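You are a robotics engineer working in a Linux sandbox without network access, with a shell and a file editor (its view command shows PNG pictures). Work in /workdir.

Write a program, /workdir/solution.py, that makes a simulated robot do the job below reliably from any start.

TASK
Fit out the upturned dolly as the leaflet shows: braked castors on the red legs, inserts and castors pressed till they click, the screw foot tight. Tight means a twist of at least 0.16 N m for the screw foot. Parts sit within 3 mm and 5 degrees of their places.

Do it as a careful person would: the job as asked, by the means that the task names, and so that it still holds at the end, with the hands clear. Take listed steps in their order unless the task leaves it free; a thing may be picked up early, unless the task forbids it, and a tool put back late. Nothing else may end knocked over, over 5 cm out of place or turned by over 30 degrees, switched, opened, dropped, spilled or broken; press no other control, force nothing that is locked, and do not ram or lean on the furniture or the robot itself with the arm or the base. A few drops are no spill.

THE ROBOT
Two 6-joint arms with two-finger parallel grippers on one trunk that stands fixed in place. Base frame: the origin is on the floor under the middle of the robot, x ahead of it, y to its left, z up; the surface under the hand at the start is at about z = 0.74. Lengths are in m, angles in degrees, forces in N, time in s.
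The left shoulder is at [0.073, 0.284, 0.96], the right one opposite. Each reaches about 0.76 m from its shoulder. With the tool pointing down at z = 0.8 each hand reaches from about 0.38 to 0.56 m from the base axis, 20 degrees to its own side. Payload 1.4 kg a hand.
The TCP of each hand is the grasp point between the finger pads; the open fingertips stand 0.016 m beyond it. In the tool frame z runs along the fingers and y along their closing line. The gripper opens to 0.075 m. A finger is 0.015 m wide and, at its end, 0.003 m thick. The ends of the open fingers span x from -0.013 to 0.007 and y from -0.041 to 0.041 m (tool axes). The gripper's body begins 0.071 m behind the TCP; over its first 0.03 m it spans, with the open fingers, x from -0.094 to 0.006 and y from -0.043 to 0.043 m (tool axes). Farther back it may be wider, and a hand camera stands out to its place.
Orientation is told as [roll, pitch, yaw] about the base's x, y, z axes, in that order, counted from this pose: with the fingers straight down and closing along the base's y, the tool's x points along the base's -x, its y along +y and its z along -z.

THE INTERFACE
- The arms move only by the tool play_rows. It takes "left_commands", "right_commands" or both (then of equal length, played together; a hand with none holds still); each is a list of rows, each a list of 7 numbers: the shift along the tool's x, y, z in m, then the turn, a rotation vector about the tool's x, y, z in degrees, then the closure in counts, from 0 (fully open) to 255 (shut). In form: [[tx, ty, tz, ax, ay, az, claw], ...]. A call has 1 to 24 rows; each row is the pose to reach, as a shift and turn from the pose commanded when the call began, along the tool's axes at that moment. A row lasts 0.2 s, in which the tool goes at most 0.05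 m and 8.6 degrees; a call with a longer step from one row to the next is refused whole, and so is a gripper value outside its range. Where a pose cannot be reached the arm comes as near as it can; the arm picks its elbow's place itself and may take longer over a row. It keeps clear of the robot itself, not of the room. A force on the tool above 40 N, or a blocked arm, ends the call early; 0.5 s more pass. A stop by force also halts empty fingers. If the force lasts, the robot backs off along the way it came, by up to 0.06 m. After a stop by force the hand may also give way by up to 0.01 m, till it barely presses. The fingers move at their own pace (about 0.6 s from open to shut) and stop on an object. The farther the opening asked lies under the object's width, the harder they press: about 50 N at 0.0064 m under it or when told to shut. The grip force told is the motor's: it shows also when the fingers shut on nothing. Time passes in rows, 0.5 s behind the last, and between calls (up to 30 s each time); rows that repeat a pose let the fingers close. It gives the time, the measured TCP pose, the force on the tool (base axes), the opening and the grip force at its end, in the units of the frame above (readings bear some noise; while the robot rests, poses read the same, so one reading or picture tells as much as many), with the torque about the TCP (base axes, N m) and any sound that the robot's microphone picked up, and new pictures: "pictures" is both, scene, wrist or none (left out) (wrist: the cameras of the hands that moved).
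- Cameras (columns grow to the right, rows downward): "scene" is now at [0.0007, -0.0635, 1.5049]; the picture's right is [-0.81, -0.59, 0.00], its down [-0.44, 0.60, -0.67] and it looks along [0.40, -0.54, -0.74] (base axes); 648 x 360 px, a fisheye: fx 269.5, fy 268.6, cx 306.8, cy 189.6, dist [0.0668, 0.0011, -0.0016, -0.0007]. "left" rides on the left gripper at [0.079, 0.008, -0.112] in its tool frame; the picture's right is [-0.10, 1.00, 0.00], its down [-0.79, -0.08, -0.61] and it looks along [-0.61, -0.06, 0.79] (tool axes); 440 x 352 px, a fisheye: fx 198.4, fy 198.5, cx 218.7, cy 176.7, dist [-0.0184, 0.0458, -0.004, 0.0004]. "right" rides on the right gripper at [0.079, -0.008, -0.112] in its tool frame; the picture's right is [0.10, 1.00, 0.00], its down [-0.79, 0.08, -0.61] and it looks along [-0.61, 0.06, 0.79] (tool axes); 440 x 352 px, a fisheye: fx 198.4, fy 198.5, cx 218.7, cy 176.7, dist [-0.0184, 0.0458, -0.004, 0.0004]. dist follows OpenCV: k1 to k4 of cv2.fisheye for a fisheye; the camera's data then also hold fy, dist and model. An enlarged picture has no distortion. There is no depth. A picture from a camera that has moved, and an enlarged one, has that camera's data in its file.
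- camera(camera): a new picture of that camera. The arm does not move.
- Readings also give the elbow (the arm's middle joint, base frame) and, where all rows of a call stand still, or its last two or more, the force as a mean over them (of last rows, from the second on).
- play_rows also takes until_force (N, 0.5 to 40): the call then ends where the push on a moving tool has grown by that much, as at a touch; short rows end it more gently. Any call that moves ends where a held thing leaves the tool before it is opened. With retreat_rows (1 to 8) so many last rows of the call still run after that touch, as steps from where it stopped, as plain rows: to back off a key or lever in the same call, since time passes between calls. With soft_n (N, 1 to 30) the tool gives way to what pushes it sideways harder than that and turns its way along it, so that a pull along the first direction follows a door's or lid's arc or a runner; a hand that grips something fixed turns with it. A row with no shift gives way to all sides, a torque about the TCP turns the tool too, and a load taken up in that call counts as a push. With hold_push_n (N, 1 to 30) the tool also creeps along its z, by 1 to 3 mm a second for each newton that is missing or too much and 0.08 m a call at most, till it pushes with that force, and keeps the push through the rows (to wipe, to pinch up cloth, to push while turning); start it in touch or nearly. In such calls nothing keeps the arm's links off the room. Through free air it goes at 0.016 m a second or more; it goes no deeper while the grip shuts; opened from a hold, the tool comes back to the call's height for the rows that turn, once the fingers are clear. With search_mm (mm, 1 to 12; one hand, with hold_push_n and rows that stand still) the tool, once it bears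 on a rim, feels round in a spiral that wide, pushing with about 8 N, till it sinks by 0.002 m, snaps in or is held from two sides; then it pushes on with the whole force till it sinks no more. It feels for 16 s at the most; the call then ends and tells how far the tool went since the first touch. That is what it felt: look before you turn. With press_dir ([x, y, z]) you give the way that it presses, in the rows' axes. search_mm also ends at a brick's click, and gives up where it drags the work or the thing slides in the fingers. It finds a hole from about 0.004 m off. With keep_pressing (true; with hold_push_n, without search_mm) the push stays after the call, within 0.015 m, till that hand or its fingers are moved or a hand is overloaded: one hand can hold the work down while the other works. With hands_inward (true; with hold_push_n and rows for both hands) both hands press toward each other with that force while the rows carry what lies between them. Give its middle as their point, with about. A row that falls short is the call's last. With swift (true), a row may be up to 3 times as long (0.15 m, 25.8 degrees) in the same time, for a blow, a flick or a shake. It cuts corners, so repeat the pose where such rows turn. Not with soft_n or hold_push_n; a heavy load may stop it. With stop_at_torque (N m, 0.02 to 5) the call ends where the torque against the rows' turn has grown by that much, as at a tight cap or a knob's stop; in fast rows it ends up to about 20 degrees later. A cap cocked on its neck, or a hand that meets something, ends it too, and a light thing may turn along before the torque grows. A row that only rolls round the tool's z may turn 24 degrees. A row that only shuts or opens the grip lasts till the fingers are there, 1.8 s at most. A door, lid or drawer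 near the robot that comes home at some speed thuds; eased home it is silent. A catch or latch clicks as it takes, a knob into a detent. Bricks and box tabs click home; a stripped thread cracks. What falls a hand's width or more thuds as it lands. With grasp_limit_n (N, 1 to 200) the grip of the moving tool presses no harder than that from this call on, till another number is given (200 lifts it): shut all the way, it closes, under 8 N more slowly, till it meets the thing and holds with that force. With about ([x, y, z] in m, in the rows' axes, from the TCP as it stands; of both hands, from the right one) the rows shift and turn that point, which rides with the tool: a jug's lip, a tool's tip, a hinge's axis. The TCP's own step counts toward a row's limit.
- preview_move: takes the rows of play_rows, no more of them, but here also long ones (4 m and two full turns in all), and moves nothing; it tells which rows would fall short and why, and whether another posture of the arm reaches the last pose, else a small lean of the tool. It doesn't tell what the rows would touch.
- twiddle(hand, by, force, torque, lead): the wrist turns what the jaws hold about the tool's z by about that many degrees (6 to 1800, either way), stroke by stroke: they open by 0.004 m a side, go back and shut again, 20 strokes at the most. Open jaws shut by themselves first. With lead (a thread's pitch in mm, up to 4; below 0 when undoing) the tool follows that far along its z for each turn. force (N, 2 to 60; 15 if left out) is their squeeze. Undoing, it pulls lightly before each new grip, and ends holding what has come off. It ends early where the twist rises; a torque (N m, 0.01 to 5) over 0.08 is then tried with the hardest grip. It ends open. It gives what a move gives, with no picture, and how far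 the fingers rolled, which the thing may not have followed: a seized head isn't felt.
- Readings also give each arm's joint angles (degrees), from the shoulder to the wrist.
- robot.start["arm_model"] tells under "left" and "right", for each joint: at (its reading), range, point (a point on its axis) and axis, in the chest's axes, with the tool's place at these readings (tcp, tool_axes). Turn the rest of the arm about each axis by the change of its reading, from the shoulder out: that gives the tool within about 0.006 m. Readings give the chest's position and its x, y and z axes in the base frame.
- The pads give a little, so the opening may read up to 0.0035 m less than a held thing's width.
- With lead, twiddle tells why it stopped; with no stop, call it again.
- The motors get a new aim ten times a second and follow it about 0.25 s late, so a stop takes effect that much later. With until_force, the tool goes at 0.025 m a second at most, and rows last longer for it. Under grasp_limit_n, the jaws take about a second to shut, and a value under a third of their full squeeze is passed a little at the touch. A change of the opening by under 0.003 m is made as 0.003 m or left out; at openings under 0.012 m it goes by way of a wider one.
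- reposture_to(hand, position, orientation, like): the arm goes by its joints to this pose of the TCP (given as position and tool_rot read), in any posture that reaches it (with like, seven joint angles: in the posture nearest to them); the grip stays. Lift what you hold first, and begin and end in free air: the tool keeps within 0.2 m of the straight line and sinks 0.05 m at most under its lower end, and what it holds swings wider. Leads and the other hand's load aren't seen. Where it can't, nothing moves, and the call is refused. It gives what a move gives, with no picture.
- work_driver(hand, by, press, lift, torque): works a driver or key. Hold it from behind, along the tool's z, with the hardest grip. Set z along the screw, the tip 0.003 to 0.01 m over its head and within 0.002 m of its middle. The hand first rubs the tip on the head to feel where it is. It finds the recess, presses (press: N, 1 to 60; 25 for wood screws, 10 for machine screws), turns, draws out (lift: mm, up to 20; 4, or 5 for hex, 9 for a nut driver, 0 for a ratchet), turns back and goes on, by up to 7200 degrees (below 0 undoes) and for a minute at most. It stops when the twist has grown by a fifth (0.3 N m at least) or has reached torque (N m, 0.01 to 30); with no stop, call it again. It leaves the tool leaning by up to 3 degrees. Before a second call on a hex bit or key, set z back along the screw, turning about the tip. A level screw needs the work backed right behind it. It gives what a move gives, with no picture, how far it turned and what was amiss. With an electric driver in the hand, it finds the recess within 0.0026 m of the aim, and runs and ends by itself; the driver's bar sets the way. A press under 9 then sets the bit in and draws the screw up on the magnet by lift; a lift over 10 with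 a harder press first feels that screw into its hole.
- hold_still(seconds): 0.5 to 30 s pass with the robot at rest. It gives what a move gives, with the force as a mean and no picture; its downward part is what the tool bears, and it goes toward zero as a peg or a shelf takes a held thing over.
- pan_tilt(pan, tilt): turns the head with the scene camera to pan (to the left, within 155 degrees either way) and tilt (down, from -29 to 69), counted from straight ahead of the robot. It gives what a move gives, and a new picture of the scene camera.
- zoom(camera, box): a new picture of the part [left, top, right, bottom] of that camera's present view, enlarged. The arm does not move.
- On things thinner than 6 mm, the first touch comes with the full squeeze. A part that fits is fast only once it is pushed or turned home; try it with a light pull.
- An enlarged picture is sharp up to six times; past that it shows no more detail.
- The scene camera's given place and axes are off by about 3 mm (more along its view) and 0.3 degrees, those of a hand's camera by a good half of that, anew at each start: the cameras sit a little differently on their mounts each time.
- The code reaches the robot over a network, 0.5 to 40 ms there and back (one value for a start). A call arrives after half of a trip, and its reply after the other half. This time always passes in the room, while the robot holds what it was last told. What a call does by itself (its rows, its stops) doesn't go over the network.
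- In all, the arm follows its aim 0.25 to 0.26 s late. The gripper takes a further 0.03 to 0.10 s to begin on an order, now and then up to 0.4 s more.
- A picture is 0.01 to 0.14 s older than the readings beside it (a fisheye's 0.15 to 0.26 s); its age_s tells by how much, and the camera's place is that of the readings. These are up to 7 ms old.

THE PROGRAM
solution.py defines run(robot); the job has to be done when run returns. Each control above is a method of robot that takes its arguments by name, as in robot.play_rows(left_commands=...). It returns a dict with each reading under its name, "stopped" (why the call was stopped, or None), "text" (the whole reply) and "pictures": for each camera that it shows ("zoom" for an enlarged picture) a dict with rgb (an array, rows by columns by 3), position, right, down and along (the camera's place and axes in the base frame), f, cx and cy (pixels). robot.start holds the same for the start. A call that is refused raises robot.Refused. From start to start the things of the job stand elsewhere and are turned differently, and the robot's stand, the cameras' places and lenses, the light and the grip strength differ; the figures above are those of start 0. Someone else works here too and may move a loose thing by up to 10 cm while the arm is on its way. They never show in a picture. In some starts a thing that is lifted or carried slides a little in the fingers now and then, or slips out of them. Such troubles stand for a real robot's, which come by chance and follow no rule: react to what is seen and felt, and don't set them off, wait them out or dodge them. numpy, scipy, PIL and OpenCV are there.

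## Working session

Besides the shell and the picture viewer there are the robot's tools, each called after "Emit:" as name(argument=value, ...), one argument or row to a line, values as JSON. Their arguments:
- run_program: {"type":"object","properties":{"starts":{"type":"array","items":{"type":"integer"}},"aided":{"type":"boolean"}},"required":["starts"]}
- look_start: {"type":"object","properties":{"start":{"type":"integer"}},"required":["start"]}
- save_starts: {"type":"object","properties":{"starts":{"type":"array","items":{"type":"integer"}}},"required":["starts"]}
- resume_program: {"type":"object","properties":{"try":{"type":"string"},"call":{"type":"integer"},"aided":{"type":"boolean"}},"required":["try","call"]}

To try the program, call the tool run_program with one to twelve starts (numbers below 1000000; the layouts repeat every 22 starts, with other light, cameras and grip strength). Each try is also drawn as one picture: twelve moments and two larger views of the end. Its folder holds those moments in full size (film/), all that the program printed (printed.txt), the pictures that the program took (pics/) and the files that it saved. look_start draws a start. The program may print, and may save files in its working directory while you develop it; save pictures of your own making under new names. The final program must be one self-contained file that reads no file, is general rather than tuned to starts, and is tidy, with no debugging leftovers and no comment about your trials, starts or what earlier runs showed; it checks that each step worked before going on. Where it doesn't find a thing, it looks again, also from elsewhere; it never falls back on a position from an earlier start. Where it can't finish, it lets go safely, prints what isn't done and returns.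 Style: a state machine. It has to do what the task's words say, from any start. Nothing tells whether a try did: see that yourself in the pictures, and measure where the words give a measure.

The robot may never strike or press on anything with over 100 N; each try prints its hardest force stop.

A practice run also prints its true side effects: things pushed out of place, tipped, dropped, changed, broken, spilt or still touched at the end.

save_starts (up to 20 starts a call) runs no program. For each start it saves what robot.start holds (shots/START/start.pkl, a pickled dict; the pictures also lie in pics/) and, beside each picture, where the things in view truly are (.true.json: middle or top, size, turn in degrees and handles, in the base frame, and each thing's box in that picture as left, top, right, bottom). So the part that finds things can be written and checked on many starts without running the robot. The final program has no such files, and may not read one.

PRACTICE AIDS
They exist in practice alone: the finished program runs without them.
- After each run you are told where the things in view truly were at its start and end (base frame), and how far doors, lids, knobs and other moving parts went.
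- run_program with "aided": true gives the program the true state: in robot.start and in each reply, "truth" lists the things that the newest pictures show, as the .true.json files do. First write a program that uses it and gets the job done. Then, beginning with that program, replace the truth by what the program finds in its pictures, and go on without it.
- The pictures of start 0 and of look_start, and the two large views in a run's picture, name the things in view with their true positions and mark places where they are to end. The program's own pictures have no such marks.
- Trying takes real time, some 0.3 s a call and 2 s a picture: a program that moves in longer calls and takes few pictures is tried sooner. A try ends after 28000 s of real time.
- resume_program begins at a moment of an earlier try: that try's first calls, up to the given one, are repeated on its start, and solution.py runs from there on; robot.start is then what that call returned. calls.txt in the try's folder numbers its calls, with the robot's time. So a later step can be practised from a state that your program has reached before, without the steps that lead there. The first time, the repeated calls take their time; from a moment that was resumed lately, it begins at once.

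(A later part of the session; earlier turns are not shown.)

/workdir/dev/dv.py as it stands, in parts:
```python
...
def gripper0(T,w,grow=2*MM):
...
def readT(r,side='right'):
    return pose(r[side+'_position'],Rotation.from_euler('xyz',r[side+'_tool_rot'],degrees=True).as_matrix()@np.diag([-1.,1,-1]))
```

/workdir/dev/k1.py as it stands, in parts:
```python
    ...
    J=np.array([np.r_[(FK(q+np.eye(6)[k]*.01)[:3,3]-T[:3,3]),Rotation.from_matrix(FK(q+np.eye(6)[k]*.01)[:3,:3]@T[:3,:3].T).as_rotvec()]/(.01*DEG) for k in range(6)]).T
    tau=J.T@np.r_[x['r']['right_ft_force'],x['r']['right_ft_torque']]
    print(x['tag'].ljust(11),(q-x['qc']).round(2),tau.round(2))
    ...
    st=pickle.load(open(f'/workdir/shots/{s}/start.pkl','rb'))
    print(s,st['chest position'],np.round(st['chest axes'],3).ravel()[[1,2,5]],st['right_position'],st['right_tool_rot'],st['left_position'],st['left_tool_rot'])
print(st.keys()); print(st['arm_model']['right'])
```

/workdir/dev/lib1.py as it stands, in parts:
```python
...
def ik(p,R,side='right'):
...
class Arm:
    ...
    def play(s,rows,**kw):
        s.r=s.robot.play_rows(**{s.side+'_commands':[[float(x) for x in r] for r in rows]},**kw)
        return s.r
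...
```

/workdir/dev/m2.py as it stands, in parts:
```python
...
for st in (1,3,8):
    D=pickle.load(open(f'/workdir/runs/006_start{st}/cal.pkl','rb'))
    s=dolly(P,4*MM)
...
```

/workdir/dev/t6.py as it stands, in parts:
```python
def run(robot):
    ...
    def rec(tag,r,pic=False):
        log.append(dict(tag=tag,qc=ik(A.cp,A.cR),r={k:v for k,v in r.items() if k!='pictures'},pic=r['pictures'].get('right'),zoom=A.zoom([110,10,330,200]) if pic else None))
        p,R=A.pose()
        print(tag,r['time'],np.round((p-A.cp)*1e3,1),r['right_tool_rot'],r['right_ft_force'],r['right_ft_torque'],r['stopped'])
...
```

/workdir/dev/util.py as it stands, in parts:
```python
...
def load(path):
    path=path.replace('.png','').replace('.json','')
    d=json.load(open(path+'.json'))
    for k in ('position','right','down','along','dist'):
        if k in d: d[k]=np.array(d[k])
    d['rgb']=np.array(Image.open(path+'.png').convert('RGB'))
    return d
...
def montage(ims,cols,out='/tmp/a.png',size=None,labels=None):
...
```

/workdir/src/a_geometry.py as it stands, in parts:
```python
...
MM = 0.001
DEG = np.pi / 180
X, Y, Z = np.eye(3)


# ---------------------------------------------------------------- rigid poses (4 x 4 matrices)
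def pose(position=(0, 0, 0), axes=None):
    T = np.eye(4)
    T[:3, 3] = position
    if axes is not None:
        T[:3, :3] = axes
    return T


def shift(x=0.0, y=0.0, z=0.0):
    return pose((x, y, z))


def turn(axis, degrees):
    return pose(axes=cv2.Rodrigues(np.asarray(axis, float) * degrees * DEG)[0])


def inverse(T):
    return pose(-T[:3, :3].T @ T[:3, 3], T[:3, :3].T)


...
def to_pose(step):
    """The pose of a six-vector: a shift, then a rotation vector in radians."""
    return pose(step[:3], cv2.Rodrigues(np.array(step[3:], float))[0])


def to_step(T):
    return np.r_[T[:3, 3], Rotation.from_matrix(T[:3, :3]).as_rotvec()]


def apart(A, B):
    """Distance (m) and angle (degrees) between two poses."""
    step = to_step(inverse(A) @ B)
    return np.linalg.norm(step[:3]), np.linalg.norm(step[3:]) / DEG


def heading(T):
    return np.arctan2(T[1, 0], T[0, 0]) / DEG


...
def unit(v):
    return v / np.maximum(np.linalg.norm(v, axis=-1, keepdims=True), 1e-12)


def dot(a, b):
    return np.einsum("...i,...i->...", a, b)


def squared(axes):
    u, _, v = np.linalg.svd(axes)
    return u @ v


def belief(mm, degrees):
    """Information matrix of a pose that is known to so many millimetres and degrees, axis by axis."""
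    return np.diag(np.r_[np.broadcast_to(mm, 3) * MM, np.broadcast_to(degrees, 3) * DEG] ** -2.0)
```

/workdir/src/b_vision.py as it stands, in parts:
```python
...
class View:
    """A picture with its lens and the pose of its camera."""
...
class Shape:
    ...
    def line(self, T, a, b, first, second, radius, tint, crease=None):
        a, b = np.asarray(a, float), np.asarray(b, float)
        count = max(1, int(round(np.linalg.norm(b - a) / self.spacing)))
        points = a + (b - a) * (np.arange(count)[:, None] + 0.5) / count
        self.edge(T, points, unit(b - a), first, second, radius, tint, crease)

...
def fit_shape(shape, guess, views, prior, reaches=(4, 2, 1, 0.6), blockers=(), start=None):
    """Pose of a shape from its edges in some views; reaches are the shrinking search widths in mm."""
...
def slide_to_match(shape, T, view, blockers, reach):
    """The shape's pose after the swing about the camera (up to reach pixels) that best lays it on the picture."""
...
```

View /tmp/a.png

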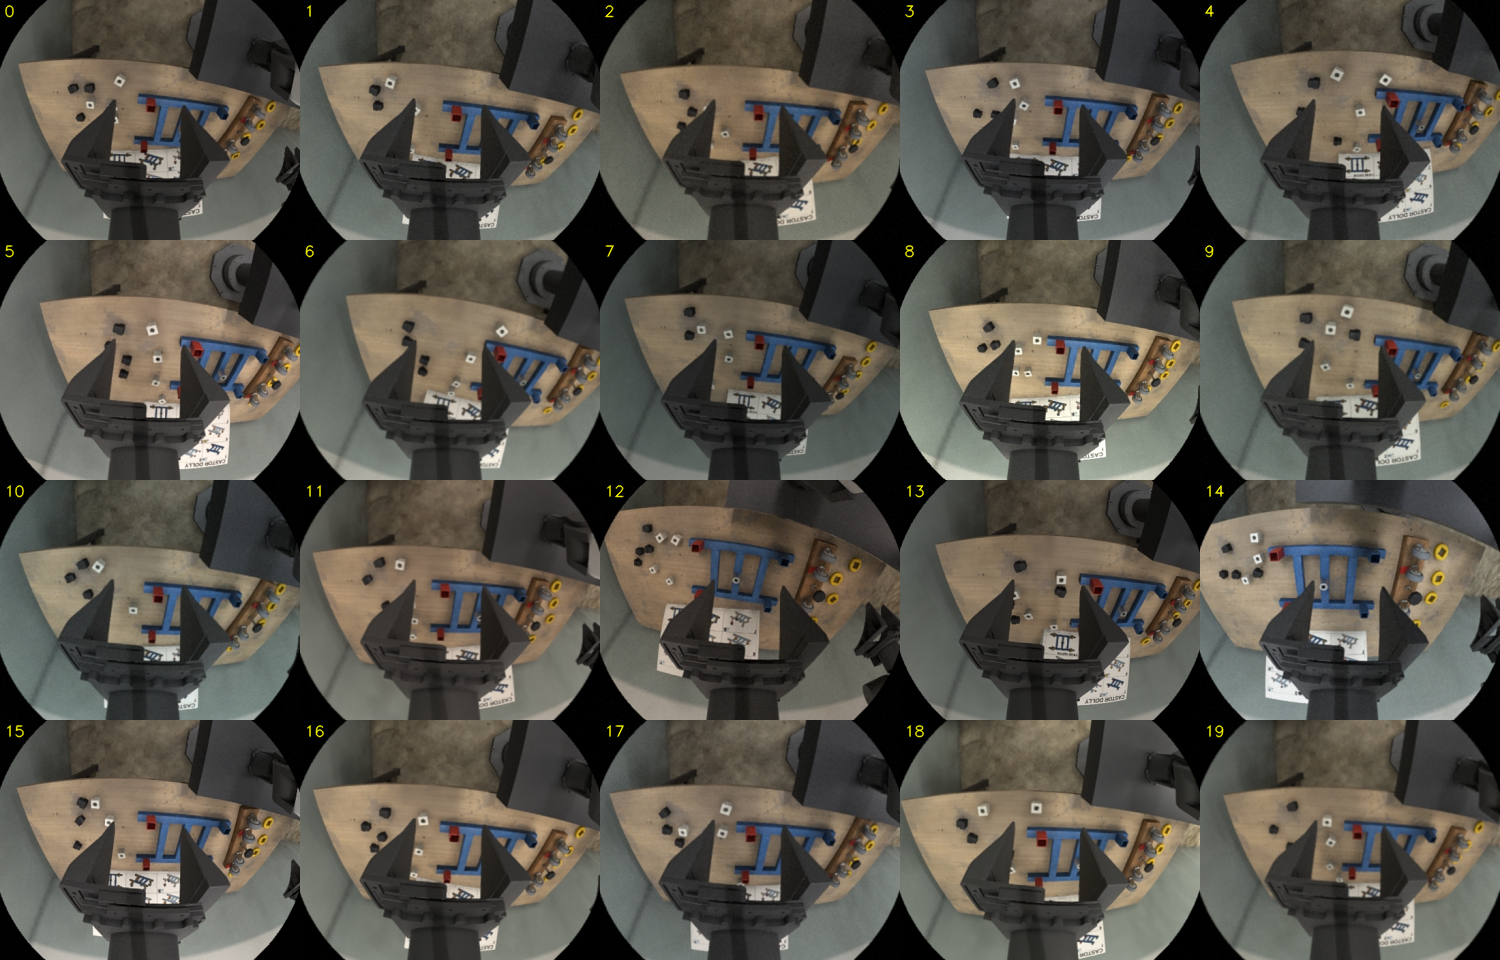

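```bash
cd /workdir; cat > src/c_arm.py <<'E'


# ---------------------------------------------------------------- the arm

LINKS = np.array([(0, 0, 0), (0.02, 0, 0), (0, 0, 0.264), (-0.06, 0, 0.245), (0, 0, 0.074), (0, 0, 0)])
TOOL = np.array([0.044, 0, 0.1663])
JOINT_AXES = (2, 1, 1, 1, 0, 2)
JOINT_LOW = np.array([-148.0, -88, 2, -88, -88, -118])
JOINT_HIGH = np.array([148.0, 118, 175, 88, 88, 118])
MASSES = ((1, 1.4, (0, 0, 0.132)), (2, 1.0, (-0.03, 0, 0.122)), (3, 0.8, (0, 0, 0)), (5, 0.8, (0, 0, 0.066)))
SERVO_GIVE = 1 / (np.array([80.0, 80, 80, 10, 10, 10]) * DEG)    # degrees per N m
FRICTION = np.array([0.2, 0.5, 0.5, 0.38, 0.25, 0.3])            # degrees that a joint trails its aim
FLIPPED = np.diag([-1.0, 1, -1])
OPENING = 0.075


def link_poses(q):
    """Poses of the six links and the tool in the arm's own frame, for one set of joint angles or many."""
    q = np.asarray(q, float) * DEG
    T, poses = np.eye(4), []
    for k, axis in enumerate(JOINT_AXES):
        joint = np.broadcast_to(pose(LINKS[k]), q.shape[:-1] + (4, 4)).copy()
        a, b = (axis + 1) % 3, (axis + 2) % 3
        joint[..., a, a] = joint[..., b, b] = np.cos(q[..., k])
        joint[..., b, a] = np.sin(q[..., k])
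        joint[..., a, b] = -joint[..., b, a]
        T = T @ joint
        poses.append(T)
    return poses + [T @ pose(TOOL)]


def joint_angles(T):
    """Joint angles for tool poses in the arm's own frame; NaN where the arm is too short."""
    axes = T[..., :3, :3]
    wrist = T[..., :3, 3] - axes @ TOOL
    out = unit(wrist * (1, 1, 0))
    pitch = np.arctan2(dot(axes[..., 2], out), axes[..., 2, 2]) % (2 * np.pi)
    reach = dot(wrist, out) - LINKS[1, 0] - LINKS[4, 2] * np.sin(pitch)
    rise = wrist[..., 2] - LINKS[4, 2] * np.cos(pitch)
    upper, fore = np.linalg.norm(LINKS[2:4], axis=1)
    cosine = (reach ** 2 + rise ** 2 - upper ** 2 - fore ** 2) / (2 * upper * fore)
    bend = np.arccos(np.where(np.abs(cosine) <= 1, cosine, np.nan))
    shoulder = np.arctan2(reach, rise) - np.arctan2(fore * np.sin(bend), upper + fore * np.cos(bend))
    elbow = bend + np.arctan2(-LINKS[3, 0], LINKS[3, 2])
    ahead = out * np.cos(pitch)[..., None] - Z * np.sin(pitch)[..., None]
    return np.stack([np.arctan2(out[..., 1], out[..., 0]), shoulder, elbow, pitch - shoulder - elbow,
                     -np.arcsin(np.clip(dot(axes[..., 2], np.cross(Z, out)), -1, 1)),
                     -np.arctan2(dot(axes[..., 1], ahead), dot(axes[..., 0], ahead))], -1) / DEG


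def joint_room(q):
    """Degrees left to the nearest joint limit or to the outstretched elbow; negative beyond."""
    room = np.minimum(q - JOINT_LOW - (0, 0, 22, 0, 0, 0), JOINT_HIGH - q).min(-1)
    return np.nan_to_num(room, nan=-90.0)


def joint_torques(poses, point, force, last=5):
    """Torques that a force at a point on link number last puts on the joints."""
    return np.stack([dot(poses[k][..., :3, axis], np.cross(point - poses[k][..., :3, 3], force)) * (k <= last)
                     for k, axis in enumerate(JOINT_AXES)], -1)


def weight_torques(q):
    poses = link_poses(q)
    return sum(joint_torques(poses, (poses[k] @ (*centre, 1))[..., :3], -9.81 * mass * Z, k)
               for k, mass, centre in MASSES)


def camera_pose(picture):
    return pose(picture["position"], squared(np.column_stack([picture[k] for k in ("right", "down", "along")])))


class Arm:
    """One arm as its motors know it: readings, and the aim that the rows are counted from."""

    def __init__(self, robot, side):
        self.robot, self.side, self.claw = robot, side, 0.0
        chest = pose(robot.start["chest position"], squared(np.array(robot.start["chest axes"]).T))
        self.base = chest @ shift(0.06, 0.3 if side == "left" else -0.3)
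        self.note(robot.start)
        self.aim = self.q
        self.mount = inverse(self.reading) @ camera_pose(robot.start["pictures"][side])

    def note(self, reply):
        self.reply = reply
        axes = Rotation.from_euler("xyz", reply[self.side + "_tool_rot"], degrees=True).as_matrix() @ FLIPPED
        self.reading = pose(reply[self.side + "_position"], axes)
        self.q = joint_angles(inverse(self.base) @ self.reading)
        self.width = reply[self.side + "_width"]
        self.force = np.array(reply[self.side + "_ft_force"])
        return reply

    def anchor(self, q=None):
        """Gives the arm an aim in absolute terms, after a call that has shifted it by an unknown amount."""
        self.aim = self.q if q is None else q
        T = self.base @ link_poses(self.aim)[-1]
        angles = Rotation.from_matrix(T[:3, :3] @ FLIPPED).as_euler("xyz", degrees=True)
        self.note(self.robot.reposture_to(hand=self.side, position=T[:3, 3].tolist(), orientation=angles.tolist()))

    def play(self, aims, **options):
        """Plays one row for each set of joint angles, with more rows between those that lie too far apart."""
        path = [self.aim]
        for q in aims:
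            distance, angle = apart(*link_poses([path[-1], q])[-1])
            path += list(np.linspace(path[-1], q, int(max(distance / 0.046, angle / 8.2)) + 2)[1:])
        for k in range(1, len(path), 21):
            part = path[k:k + 21]
            steps = [to_step(T) for T in inverse(link_poses(self.aim)[-1]) @ link_poses(part)[-1]]
            rows = [[*map(float, s[:3]), *map(float, s[3:] / DEG), self.claw] for s in steps]
            if k + 21 < len(path):
                reply = self.robot.play_rows(**{self.side + "_commands": rows}, **{**options, "pictures": "none"})
            else:
                reply = self.robot.play_rows(**{self.side + "_commands": rows}, **options)
            self.aim = part[-1]
            if self.note(reply)["stopped"]:
                break
        return self.reply

    def led(self, path):
        """Aims that run ahead of a path by the joints' friction."""
        lead, last, aims = np.clip(self.aim - self.q, -FRICTION, FRICTION), self.q, []
        for q in path:
            lead = np.clip(lead + 6 * (q - last), -FRICTION, FRICTION)
            aims.append(q + lead)
            last = q
        return aims


class Calibration:
    """Where the hand and its camera truly are, and the dolly: a Kalman filter fed with views of the dolly.

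    The state holds the joints' zero errors and their sag under load, the errors of the arm's base and of the
    camera's mount, and the dolly's place and heading."""

    SPREAD = np.r_[1.0, 1.5, 1.5, 1.5, 1.5, 2.0, 0.02, 0.06, 0.1, 0.5, 0.5, 0.5,
                   np.array([1, 1, 3]) * MM, np.array([0.2, 0.2, 0.05]) * DEG,
                   np.full(3, 2 * MM), np.full(3, 0.25 * DEG), 8 * MM, 8 * MM, 1.5]

    def __init__(self, arm):
        self.arm = arm
        self.state = np.r_[np.zeros(6), 0.05, 0.05, 0.1, 0.8, 1.0, 0.8, np.zeros(15)]
        self.doubt = np.diag(self.SPREAD ** 2)

    def put_dolly(self, T):
        self.state[-3:] = T[0, 3], T[1, 3], heading(T)
        self.doubt[-3:], self.doubt[:, -3:] = 0, 0
        self.doubt[-3:, -3:] = np.diag(self.SPREAD[-3:] ** 2)

    def base(self, state=None):
        return self.arm.base @ to_pose((self.state if state is None else state)[12:18])

    def links(self, q, state=None):
        state = self.state if state is None else state
        return [self.base(state) @ T for T in link_poses(q + state[:6] + state[6:12] * weight_torques(q))]

    def tool(self, q=None, state=None):
        return self.links(self.arm.q if q is None else q, state)[-1]

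    def mount(self, state=None):
        return self.arm.mount @ to_pose((self.state if state is None else state)[18:24])

    def camera(self, state=None):
        return self.tool(state=state) @ self.mount(state)

    def dolly(self, state=None):
        x, y, angle = (self.state if state is None else state)[-3:]
        return shift(x, y, TABLE) @ turn(Z, angle)

    def joints(self, T):
        """The readings at which the tool truly has these poses."""
        true = q = joint_angles(inverse(self.base()) @ T)
        for _ in range(2):
            q = true - self.state[:6] - self.state[6:12] * weight_torques(q)
        return q

    def _slopes(self, seen):
        """How a view's pose of the dolly changes with the state, and the scatter that the state leaves open."""
        nudges = np.diag(self.SPREAD * 1e-3)
        back = inverse(inverse(self.camera()) @ self.dolly())
        slopes = np.column_stack([to_step(back @ inverse(self.camera(self.state + n)) @ self.dolly(self.state + n))
                                  for n in nudges]) / nudges.diagonal()
        lever = adjoint(inverse(seen) @ inverse(self.mount()))
        return slopes, lever @ np.linalg.inv(belief(0.35, 0.1)) @ lever.T

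    def dolly_belief(self):
        slopes, scatter = self._slopes(inverse(self.camera()) @ self.dolly())
        return np.linalg.inv(slopes @ self.doubt @ slopes.T + scatter)

    def learn(self, seen, information):
        """Takes in the dolly's pose as seen from the camera now."""
        slopes, scatter = self._slopes(seen)
        scatter = scatter + np.linalg.inv(information + belief(50, 20))
        gain = self.doubt @ slopes.T @ np.linalg.inv(slopes @ self.doubt @ slopes.T + scatter)
        self.state = self.state + gain @ to_step(inverse(self.dolly()) @ self.camera() @ seen)
        self.doubt = self.doubt - gain @ slopes @ self.doubt
E
python - <<'E'
import re
p='/workdir/src/a_geometry.py'; s=open(p).read()
s=s.replace('''def apart(A, B):''','''def adjoint(T):
    """Turns a small step in T's frame into the same motion as a step in the outer frame."""
    axes = T[:3, :3]
    return np.block([[axes, np.cross(T[:3, 3], axes.T).T], [np.zeros((3, 3)), axes]])


def apart(A, B):''')
s=s.replace("X, Y, Z = np.eye(3)\n","X, Y, Z = np.eye(3)\nTABLE = 0.74\n")
open(p,'w').write(s)
E
cat > dev/k2.py <<'E'
from dv import *
import m1,lib1
q=np.array([10,20,100,50,10,30.]); T=link_poses(q)[-1]; print(joint_angles(T)); print(lib1.ik(T[:3,3]+[.06,-.3,.96],T[:3,:3]))
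A=to_pose(np.r_[.1,.2,.3,.4,.5,.6]); d=np.r_[1,2,3,4,5,6]*1e-5; print(to_step(A@to_pose(d)@inverse(A))*1e5,adjoint(A)@d*1e5)
S=m1.dolly({**m1.P0,'r':3.5})
class Rb: pass
U=np.r_[[1e3]*3,[1/DEG]*3]
for st in (1,3,8):
    D=pickle.load(open(f'/workdir/runs/006_start{st}/cal.pkl','rb')); rb=Rb(); rb.start=D['start']
    arm=Arm(rb,'right'); cal=Calibration(arm); cal.put_dolly(shift(.372,-.392,.74)@turn(Z,-90.5))
    idx=np.random.default_rng(0).permutation(len(D['data'])); E=[]
    for n,i in enumerate(idx):
        x=D['data'][i]; arm.note(x['r']); t=time.time()
        v=View(x['pics'][0],cal.camera()); bl=gripper0(cal.tool(),.075)
        g=cal.dolly(); b=cal.dolly_belief()
        T0=slide_to_match(S,g,v,bl,16) if n<3 else g
        f=fit_shape(S,g,[v],b/9,(6,4,2,1,1) if n<3 else (3,1.5,1),bl,start=T0)
        e=to_step(inverse(cal.tool())@f.T@inverse(g)@cal.tool())*U; E.append(e)
        cal.learn(inverse(v.camera)@f.T,f.information)
        if n in(0,1,2,4,6,8,12,35): print(st,n,'%.2f'%f.share,e.round(2),'mount',(cal.state[18:21]*1e3).round(1),(np.sqrt(np.diag(cal.doubt))[18:21]*1e3).round(1),'%.2f'%(time.time()-t))
    print('rms',np.sqrt(np.mean(np.array(E[8:])**2,0)).round(2),'\n',cal.state[:12].round(2),(cal.state[12:18]*U).round(2),(cal.state[18:24]*U).round(2),cal.state[24:])
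E
cd dev; python k2.py
```

```text
[ 10.  20. 100.  50.  10.  30.]
[ 10.  20. 100.  50.  80.  30.]
[1.202  2.1022 2.7802 4.     5.     6.    ] [1.202  2.1022 2.7802 4.     5.     6.    ]
1 0 0.81 [ 6.34  0.6   3.54 -0.12  1.98  0.55] mount [-0.  -0.2  0.1] [2.  1.9 2. ] 0.18
1 1 0.76 [-1.95 -1.55  0.38 -0.01  0.19 -0.07] mount [ 1.4 -0.2  0.1] [0.7 1.7 1.6] 0.20
1 2 0.80 [ 1.87  1.78 -0.11 -0.06  0.3   0.05] mount [1.3 0.6 0.9] [0.7 1.4 1.3] 0.16
1 4 0.79 [-0.09 -0.3   0.35  0.09 -0.18  0.18] mount [1.1 0.9 1.1] [0.6 1.2 1.2] 0.14
1 6 0.73 [ 0.45  0.84  0.09 -0.14  0.28 -0.13] mount [1.  1.2 0.8] [0.6 0.9 0.8] 0.14
1 8 0.81 [ 0.58  0.73  0.91 -0.01 -0.19  0.21] mount [0.8 1.1 0.8] [0.6 0.8 0.8] 0.14
1 12 0.79 [-0.47 -1.11  0.02 -0.18 -0.2   0.29] mount [0.9 0.7 1.1] [0.6 0.8 0.8] 0.10
1 35 0.81 [-1.08 -0.23 -0.09  0.03 -0.02  0.14] mount [0.7 1.2 0.4] [0.5 0.5 0.6] 0.07
rms [0.61 0.62 0.56 0.11 0.15 0.15] 
 [-0.14 -0.37 -0.07 -1.06  0.26 -0.85  0.05  0.06  0.11  0.8   1.07  0.8 ] [ 0.   -0.   -0.3  -0.04 -0.5  -0.  ] [ 0.74  1.22  0.45 -0.17  0.08  0.  ] [  0.3719  -0.392  -90.288 ]
3 0 0.81 [ 5.78 -1.61  6.59  0.2   1.43 -2.11] mount [ 0.1  0.2 -0.1] [2.  1.9 2. ] 0.12
3 1 0.76 [-3.84 -0.62  0.22  0.01 -0.29 -0.03] mount [ 1.7 -0.4 -0.9] [0.7 1.7 1.6] 0.13
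3 2 0.77 [1.03 1.2  0.2  0.02 0.28 0.01] mount [ 1.6  0.1 -0.4] [0.7 1.4 1.3] 0.11
3 4 0.81 [ 0.18  0.19  0.4  -0.05 -0.15  0.13] mount [ 1.4  1.4 -1.4] [0.6 1.2 1.2] 0.08
3 6 0.74 [-0.23  0.96  0.38 -0.06  0.23 -0.09] mount [ 1.3  1.7 -1.8] [0.6 0.9 0.8] 0.08
3 8 0.82 [ 0.4   0.86  0.99 -0.02 -0.29  0.11] mount [ 1.2  1.3 -1.6] [0.6 0.8 0.8] 0.08
3 12 0.79 [-0.81 -1.15  0.07 -0.17 -0.16  0.23] mount [ 1.2  0.9 -1.5] [0.6 0.8 0.8] 0.08
3 35 0.79 [-0.73  0.22  0.05  0.05 -0.08  0.14] mount [ 1.1  1.7 -2.5] [0.5 0.5 0.6] 0.08
rms [0.58 0.56 0.51 0.1  0.16 0.11] 
 [-0.18 -0.27 -0.13 -0.91  0.06  1.71  0.05  0.05  0.14  0.8   1.54  0.8 ] [ 0.02 -0.03  1.16 -0.01 -0.41 -0.  ] [ 1.12  1.7  -2.52  0.03  0.12  0.08] [  0.3704  -0.3902 -90.24  ]
8 0 0.80 [ 5.98  0.15  2.03 -0.33  2.01 -2.63] mount [ 0.1 -0.2  0.2] [2.  1.9 2. ] 0.11
8 1 0.76 [-2.97 -1.82  1.49  0.29 -0.3  -0.06] mount [ 1.8 -0.7 -0.2] [0.7 1.7 1.6] 0.12
8 2 0.80 [-0.54  2.05  0.12 -0.12  0.26  0.04] mount [ 1.4 -1.1  0.3] [0.7 1.4 1.3] 0.10
8 4 0.80 [ 0.11  0.49  0.06  0.02 -0.24  0.16] mount [ 1.   0.1 -0.5] [0.6 1.2 1.2] 0.08
8 6 0.71 [-0.41  0.46 -0.03 -0.02  0.29 -0.16] mount [ 0.9 -0.2 -0.3] [0.6 0.9 0.8] 0.11
8 8 0.82 [ 0.37  0.7   1.21 -0.05 -0.28  0.21] mount [ 1.  -0.8  0.1] [0.6 0.8 0.8] 0.08
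8 12 0.78 [-0.79 -1.16  0.01 -0.12 -0.11  0.24] mount [ 1.  -1.3  0.3] [0.6 0.8 0.8] 0.07
8 35 0.79 [-0.98 -0.09  0.54  0.06 -0.07  0.08] mount [ 0.9 -1.2  0.1] [0.5 0.5 0.6] 0.08
rms [0.51 0.54 0.52 0.1  0.15 0.12] 
 [-0.01 -0.5   0.   -1.26  0.67  2.36  0.05  0.05  0.11  0.74  1.21  0.8 ] [-0.   -0.04  0.19  0.09 -0.37 -0.  ] [ 0.93 -1.2   0.14 -0.13  0.09  0.08] [  0.3721  -0.3897 -90.2471]
```

```bash
cd /workdir; cat > dev/build.sh <<'E'
#!/bin/sh
cd /workdir; cat src/[a-y]_*.py > solution.py; for f in "$@"; do cat dev/$f >> solution.py; done; python -m py_compile solution.py && wc -l solution.py
E
chmod +x dev/build.sh; cat > dev/t7.py <<'E'

import pickle,time
np.set_printoptions(precision=2, suppress=True, linewidth=170)
def down(x,y,z,yaw,tilt=0): return shift(x,y,z)@turn(Z,yaw)@turn(Y,-tilt)@pose(axes=FLIPPED)
def run(robot):
    A=Arm(robot,'right'); log=[]; rng=np.random.default_rng(int(robot.start['right_position'][2]*1e4))
    J=lambda T:joint_angles(inverse(A.base)@T)
    F=lambda q:A.base@link_poses(q)[-1]
    t=time.time(); A.anchor(); print(A.reply['text'][-300:],A.reply['time'],time.time()-t,list(A.reply))
    print(robot.preview_move(right_commands=[[0.2,0.1,0.1,0,0,0,0],[0.3,0.3,0.1,0,0,0,0]]))
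    def go(q,n,hold=1,tag=''):
        q0,a0=A.q,A.aim
        aims=A.led(np.linspace(A.q,q,n+1)[1:]); A.play(aims+aims[-1:]*hold)
        log.append((tag,q0,a0,q,A.aim,A.q,n))
        return (A.reading[:3,3]-F(q)[:3,3])*1e3
    for T in (down(.28,-.27,.86,0),down(.46,-.51,.86,-20),down(.46,-.27,.86,90)):
        go(J(shift(z=.05)@T),12)
        for k in range(8):
            P=shift(*rng.uniform(-.003,.003,3))@T
            go(J(shift(z=.03)@P),2)
            e=[go(J(P),3,tag='a')]
            for i in range(2): e.append(go(J(P),1,tag='c'))
            e.append(go(J(shift(z=-.004)@P),1,tag='d'))
            print(*[x.round(1) for x in e])
    pickle.dump(log,open('p.pkl','wb'))
E
dev/build.sh t7.py
```

```text
617 solution.py
```

Emit:
run_program(
  starts=[1,7],
)

```text
start 1: the program ran to its end; ended at 137 s after 126 calls; force stops 0; side effects: none; picture: runs/013_start1/film.png
truly, at the start (base frame, m): end buffer middle [0.246, -0.753, 0.752], turned -110.0 degrees; bumper ring middle [0.236, -0.017, 0.748], turned -85.0 degrees; end buffer middle [0.301, -0.751, 0.752], turned 83.0 degrees; bumper ring middle [0.317, 0.023, 0.748], turned -83.0 degrees; end buffer middle [0.469, -0.767, 0.752], turned -92.0 degrees; bumper ring middle [0.424, 0.024, 0.748], turned -108.0 degrees; end buffer middle [0.475, -0.719, 0.752], turned 83.0 degrees; bumper ring middle [0.538, -0.011, 0.748], turned -83.0 degrees; leg insert middle [0.216, -0.692, 0.756], turned -112.0 degrees; plain castor middle [0.296, -0.13, 0.792], turned -87.0 degrees; leg insert middle [0.294, -0.626, 0.756], turned -125.0 degrees; plain castor middle [0.482, -0.122, 0.792], turned -87.0 degrees; leg insert middle [0.477, -0.652, 0.756], turned -99.0 degrees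; braked castor middle [0.359, -0.131, 0.792], turned -87.0 degrees; leg insert middle [0.378, -0.71, 0.756], turned -59.0 degrees; braked castor middle [0.544, -0.122, 0.792], turned -87.0 degrees
truly, at the end (base frame, m): end buffer middle [0.246, -0.753, 0.752], turned -110.0 degrees; bumper ring middle [0.236, -0.017, 0.748], turned -85.0 degrees; end buffer middle [0.301, -0.751, 0.752], turned 83.0 degrees; bumper ring middle [0.317, 0.023, 0.748], turned -83.0 degrees; end buffer middle [0.469, -0.767, 0.752], turned -92.0 degrees; bumper ring middle [0.424, 0.024, 0.748], turned -108.0 degrees; end buffer middle [0.475, -0.719, 0.752], turned 83.0 degrees; bumper ring middle [0.538, -0.011, 0.748], turned -83.0 degrees; leg insert middle [0.216, -0.692, 0.756], turned -112.0 degrees; plain castor middle [0.296, -0.13, 0.792], turned -87.0 degrees; leg insert middle [0.294, -0.626, 0.756], turned -125.0 degrees; plain castor middle [0.482, -0.122, 0.792], turned -87.0 degrees; leg insert middle [0.477, -0.652, 0.756], turned -99.0 degrees; braked castor middle [0.359, -0.131, 0.792], turned -87.0 degrees; leg insert middle [0.378, -0.71, 0.756], turned -59.0 degrees; braked castor middle [0.544, -0.122, 0.792], turned -87.0 degrees
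[-0.0, 0.0001, 0.96]
chest axes: [[1.0, 0.0, 0.0], [0.0, 1.0, 0.0], [0.0, 0.0, 1.0]]
head pan, tilt: [-47.1, 68.8] 0.8 0.6387138366699219 ['stopped', 'text', 'time', 'left_position', 'left_tool_rot', 'left_ft_force', 'left_ft_torque', 'left_width', 'left_finger_force', 'left_joint angles', 'left_elbow', 'right_position', 'right_tool_rot', 'right_ft_force', 'right_ft_torque', 'right_width', 'right_finger_force', 'right_joint angles', 'right_elbow', 'chest position', 'chest axes', 'head pan, tilt', 'pictures']
{'stopped': None, 'text': "right hand would fall short: row 1, 2 (row 1: the arm would meet the robot's body; short by 0.033 m and 0.0 degrees; no clear posture reaches the last pose from here)", 'right hand would fall short': "row 1, 2 (row 1: the arm would meet the robot's body; short by 0.033 m and 0.0 degrees; no clear posture reaches the last pose from here)", 'pictures': {}}
[-2.  -0.4 -2.8] [-0.9 -0.   1.8] [ 1.5  0.2 -0.1] [-3.  -0.6 -2. ]
[-2.7  0.9 -2.2] [-1.  -0.9 -0.2] [3.2 0.3 0.5] [-2.9 -0.3 -3.1]
[-2.4  0.5 -2.2] [ 1.7 -1.3  2.6] [-2.6 -0.3 -3. ] [ 2.3  0.2 -0. ]
[-2.3  0.1 -2.2] [ 0.3 -0.3 -0.4] [-0.5  0.2 -1. ] [-1.2 -1.1 -2.2]
[-2.  -0.9 -2.4] [1.4 0.1 3. ] [-1.2 -0.2 -1.3] [-1.9 -0.6 -1.3]
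[-4.3 -0.1 -3.2] [-0.2 -0.2  1.2] [-2.2 -0.7 -1.5] [ 0.7 -0.1 -0.6]
[-1.9 -2.6 -1.2] [2.8 1.4 1.4] [-0.3 -1.3  0.2] [-2.   0.5 -1. ]
[-3.4 -0.6 -1.5] [-0.7 -1.1 -0. ] [1.6 0.9 0.7] [-3.4 -0.7 -2.9]
[-0.4 -2.7  2.9] [-0.4 -2.7  2.9] [-0.4 -2.6  2.9] [-1.  -2.1  0.2]
[ 0.   0.7 -0.5] [-1.2 -0.2 -1.4] [-0.7  1.6  0.7] [-1.1  0.2 -0.6]
[ 0.3  0.  -1.3] [ 1.7 -0.8  2.1] [ 0.1  0.1 -1.8] [-1.5  1.  -5.2]
[-0.5  0.6 -0.2] [-0.   0.1  0.3] [-0.9 -0.4 -0.1] [-0.5  0.9 -4. ]
[0.2 0.7 0.5] [-2.8 -0.6 -1.4] [ 0.2  0.1 -2. ] [-1.6 -0.4 -3.9]
[-0.9 -1.6  0.7] [ 0.  -0.8  1.9] [ 0.5 -0.8  1.7] [ 0.4 -0.6  1.4]
[ 0.7  0.8 -1.1] [-3.4  0.4  0.8] [0.  1.9 2.6] [-1.8 -0.  -3.3]
[-1.5  0.2  1.5] [2.2 0.4 1.5] [-1.9  0.2 -2.9] [-0.9  1.5  0.4]
[-1.7  0.  -3.1] [-0.1 -0.8 -0.8] [0.7 0.9 2.6] [-0.7 -0.7 -1.6]
[-2.2 -0.3 -2. ] [-1.1 -0.9  0.5] [ 2.6  1.  -0. ] [-3.6  0.1 -3.9]
[ 0.1  0.6 -4.2] [-0.8 -1.1 -0.2] [-0.   0.1 -0.3] [-2.2 -1.6 -3.9]
[-1.4 -1.  -2.3] [2.8 0.3 2.6] [-3.4 -0.4 -1.9] [ 1.2  0.2 -2.7]
[-3.  -1.1 -2.2] [-1.   0.8  0.1] [-0.6 -1.4 -0.1] [-2.1 -0.4 -2.1]
[-1.4 -1.  -3.4] [ 0.1  0.1 -0.5] [-0.  -0.8  1.3] [-1.3  1.  -3.4]
[-1.8  1.1 -3. ] [ 1.3 -2.1  2.3] [-0.8  0.5 -0.5] [-1.5 -1.4 -2.6]
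[-1.7 -0.4 -4.1] [-0.8 -1.4 -0.3] [3.  0.7 2. ] [-3.9 -0.2 -4. ]

start 7: the program ran to its end; ended at 139 s after 126 calls; force stops 0; side effects: none; picture: runs/013_start7/film.png
truly, at the start (base frame, m): end buffer middle [0.218, -0.724, 0.752], turned -90.0 degrees; bumper ring middle [0.233, -0.031, 0.748], turned -104.0 degrees; end buffer middle [0.301, -0.732, 0.752], turned 82.0 degrees; bumper ring middle [0.314, 0.003, 0.748], turned -99.0 degrees; end buffer middle [0.48, -0.686, 0.752], turned -124.0 degrees; bumper ring middle [0.402, 0.018, 0.748], turned -85.0 degrees; end buffer middle [0.419, -0.704, 0.752], turned 51.0 degrees; bumper ring middle [0.531, 0.026, 0.748], turned -63.0 degrees; leg insert middle [0.368, -0.597, 0.756], turned -103.0 degrees; plain castor middle [0.34, -0.125, 0.792], turned -88.0 degrees; leg insert middle [0.266, -0.683, 0.756], turned -86.0 degrees; plain castor middle [0.526, -0.118, 0.792], turned -88.0 degrees; leg insert middle [0.274, -0.602, 0.756], turned -72.0 degrees; braked castor middle [0.402, -0.125, 0.792], turned -88.0 degrees; leg insert middle [0.531, -0.667, 0.756], turned -80.0 degrees; braked castor middle [0.588, -0.119, 0.792], turned -88.0 degrees
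truly, at the end (base frame, m): end buffer middle [0.218, -0.724, 0.752], turned -90.0 degrees; bumper ring middle [0.233, -0.031, 0.748], turned -104.0 degrees; end buffer middle [0.301, -0.732, 0.752], turned 82.0 degrees; bumper ring middle [0.314, 0.003, 0.748], turned -99.0 degrees; end buffer middle [0.48, -0.686, 0.752], turned -124.0 degrees; bumper ring middle [0.402, 0.018, 0.748], turned -85.0 degrees; end buffer middle [0.419, -0.704, 0.752], turned 51.0 degrees; bumper ring middle [0.531, 0.026, 0.748], turned -63.0 degrees; leg insert middle [0.368, -0.597, 0.756], turned -103.0 degrees; plain castor middle [0.34, -0.125, 0.792], turned -88.0 degrees; leg insert middle [0.266, -0.683, 0.756], turned -86.0 degrees; plain castor middle [0.526, -0.118, 0.792], turned -88.0 degrees; leg insert middle [0.274, -0.602, 0.756], turned -72.0 degrees; braked castor middle [0.402, -0.125, 0.792], turned -88.0 degrees; leg insert middle [0.531, -0.667, 0.756], turned -80.0 degrees; braked castor middle [0.588, -0.119, 0.792], turned -88.0 degrees
 0.9602]
chest axes: [[1.0, 0.0, 0.0], [0.0, 1.0, 0.0], [0.0, 0.0, 1.0]]
head pan, tilt: [-51.0, 50.3] 0.7 0.6852507591247559 ['stopped', 'text', 'time', 'left_position', 'left_tool_rot', 'left_ft_force', 'left_ft_torque', 'left_width', 'left_finger_force', 'left_joint angles', 'left_elbow', 'right_position', 'right_tool_rot', 'right_ft_force', 'right_ft_torque', 'right_width', 'right_finger_force', 'right_joint angles', 'right_elbow', 'chest position', 'chest axes', 'head pan, tilt', 'pictures']
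{'stopped': None, 'text': "right hand would fall short: row 2 (row 2: the arm would meet the robot's body; short by 0.203 m and 0.0 degrees; no clear posture reaches the last pose from here)", 'right hand would fall short': "row 2 (row 2: the arm would meet the robot's body; short by 0.203 m and 0.0 degrees; no clear posture reaches the last pose from here)", 'pictures': {}}
[-2.8 -0.6 -2.8] [ 0.3 -0.4  2.3] [4.1 0.5 0.4] [-3.1 -1.2 -2.8]
[-1.8 -0.1 -1.9] [1.3 0.1 2. ] [-2.1  0.3 -2.6] [-0.6  0.4 -1.8]
[-2.9 -0.1 -2.2] [ 0.1 -0.1 -0.2] [-0.5  0.2 -0.6] [-2.5  0.4 -2.3]
[-2.2  0.4 -1.9] [2.4 0.5 2.1] [-4.4 -0.5 -1. ] [-2.7 -0.4 -2.4]
[-2.   1.2 -2.4] [ 1.1 -0.1  2.7] [-2.1 -0.2 -2.1] [-2.5 -0.8 -2.7]
[-1.7 -0.7 -2.3] [1.1 1.  2. ] [ 0.  -0.3 -1.2] [-1.2  0.4 -1.8]
[-1.8 -0.  -2.3] [ 1.4 -0.1  1.6] [-0.9  0.1 -0.9] [-1.3  0.2 -2.3]
[-1.5  0.4 -2.2] [ 1.5 -0.2  1.2] [ 0.2  0.9 -0.6] [-2.4 -1.3 -2.4]
[-0.6 11.3 -3.4] [-0.  11.3 -1.4] [ 0.1 11.7 -1.2] [ 0.5 11.5 -0.2]
[-0.9 11.9 -4.1] [-0.1 11.5 -2.5] [ 0.2 10.2 -0. ] [ 0.3 10.8 -0.1]
[ 0.6 12.2 -3.4] [ 0.7 11.4 -0.6] [ 0.7 11.4 -0.7] [ 1.  11.4  1.5]
[-0.9 12.5 -4.4] [ 0.5 12.  -2.6] [-0.8 10.8 -3.5] [-0.3 11.  -1.9]
[ 0.5 12.1 -1.1] [ 0.1 10.8 -0.8] [-0.  12.8 -2.5] [-1.2 11.1 -2.3]
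[-0.9 12.5 -5.5] [ 0.3 10.4 -1.7] [ 0.6 11.1 -0.2] [-0.2 10.   0.3]
[-0.3 11.6 -2.3] [ 0.2 12.  -2.3] [-0.1  9.5  0.7] [-0.5 11.8 -1.3]
[-0.4 11.6 -1.2] [ 0.9 11.  -0.9] [-0.1 10.7 -1.2] [-0.2 11.9 -1. ]
[-4.9 11.  -3. ] [-3.1 11.4 -2.2] [-3.3 11.1 -2. ] [ 0.3 12.1 -0.4]
[-4.9 10.9 -3. ] [-2.8 11.9  0.1] [-1.5 12.1 -0.9] [-3.5 10.6 -2.4]
[-4.3 11.4 -3.2] [-2.5 11.8  0. ] [-1.9 10.7  0.1] [-3.9 11.5 -3.1]
[-4.7 11.2 -2.8] [-3.  11.3 -0.4] [-1.8 10.5  0.3] [-4.8 11.2 -2.9]
[-4.5 11.4 -3. ] [-3.6 10.2 -1.8] [-2.6 11.4 -0.7] [-4.2 10.9 -3.4]
[-4.2 10.1 -3.2] [-2.1 11.  -1. ] [-2.3 11.2 -1.3] [-1.2 11.7  0. ]
[-5.1 10.4 -3.4] [-3.2 11.5 -1.7] [-3.2 11.5 -1.7] [ 0.2 12.4  0.2]
[-4.1 11.7 -2.7] [-3.1 11.2 -0.8] [-1.8 10.6  0.3] [-4.3 11.1 -3.2]
```

```bash
cd /workdir/dev; cat >> util.py <<'E'
def plot(series,out='/tmp/a.png',cols=3,size=400):
    """series: list of (title,[(x,y,colour),...],(x0,x1,y0,y1))"""
    ims=[]
    for title,sets,(x0,x1,y0,y1) in series:
        im=np.full((size,size,3),255,np.uint8); f=lambda x,y:(int((x-x0)/(x1-x0)*size),int((y1-y)/(y1-y0)*size))
        sx=10**np.floor(np.log10((x1-x0)/2.5)); sy=10**np.floor(np.log10((y1-y0)/2.5))
        for g in np.arange(np.ceil(x0/sx),x1/sx)*sx: cv2.line(im,f(g,y0),f(g,y1),(0,0,0) if abs(g)<1e-9 else (220,220,220))
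        for g in np.arange(np.ceil(y0/sy),y1/sy)*sy: cv2.line(im,f(x0,g),f(x1,g),(0,0,0) if abs(g)<1e-9 else (220,220,220))
        for xs,ys,c in sets:
            for x,y in zip(xs,ys):
                if np.isfinite(x+y): cv2.circle(im,f(x,y),2,c,-1)
        cv2.putText(im,f'{title} grid {sx:g},{sy:g}',(4,14),0,.45,(0,0,0),1,cv2.LINE_AA); cv2.rectangle(im,(0,0),(size-1,size-1),(0,0,0)); ims.append(im)
    montage(ims,cols,out)
E
cat > k3.py <<'E'
from dv import *
L=pickle.load(open('/workdir/runs/013_start1/p.pkl','rb'))+pickle.load(open('/workdir/runs/013_start7/p.pkl','rb'))[:41]
S=[]
for j in range(6):
    sets=[]
    for tag,c in (('a',(255,0,0)),('c',(0,0,255)),('d',(0,160,0)),('',(255,160,0))):
        l=[x for x in L if x[0]==tag]
        sets.append(([np.clip(x[4][j]-x[1][j],-2.4,2.4)+np.random.uniform(-.02,.02) for x in l],[x[4][j]-x[5][j] for x in l],c))
    S.append((f'J{j} rest error vs pull',sets,(-2.5,2.5,-1,1)))
plot(S)
E
rm -f /tmp/a.png; python k3.py; sed -n 40,48p ../runs/013_start7/calls.txt
```

```text
40 43.1 s play_rows
41 44.1 s play_rows
42 45.0 s play_rows
43 45.9 s play_rows
44 48.9 s play_rows
45 50.0 s play_rows
46 51.3 s play_rows
47 52.3 s play_rows
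48 53.2 s play_rows
```

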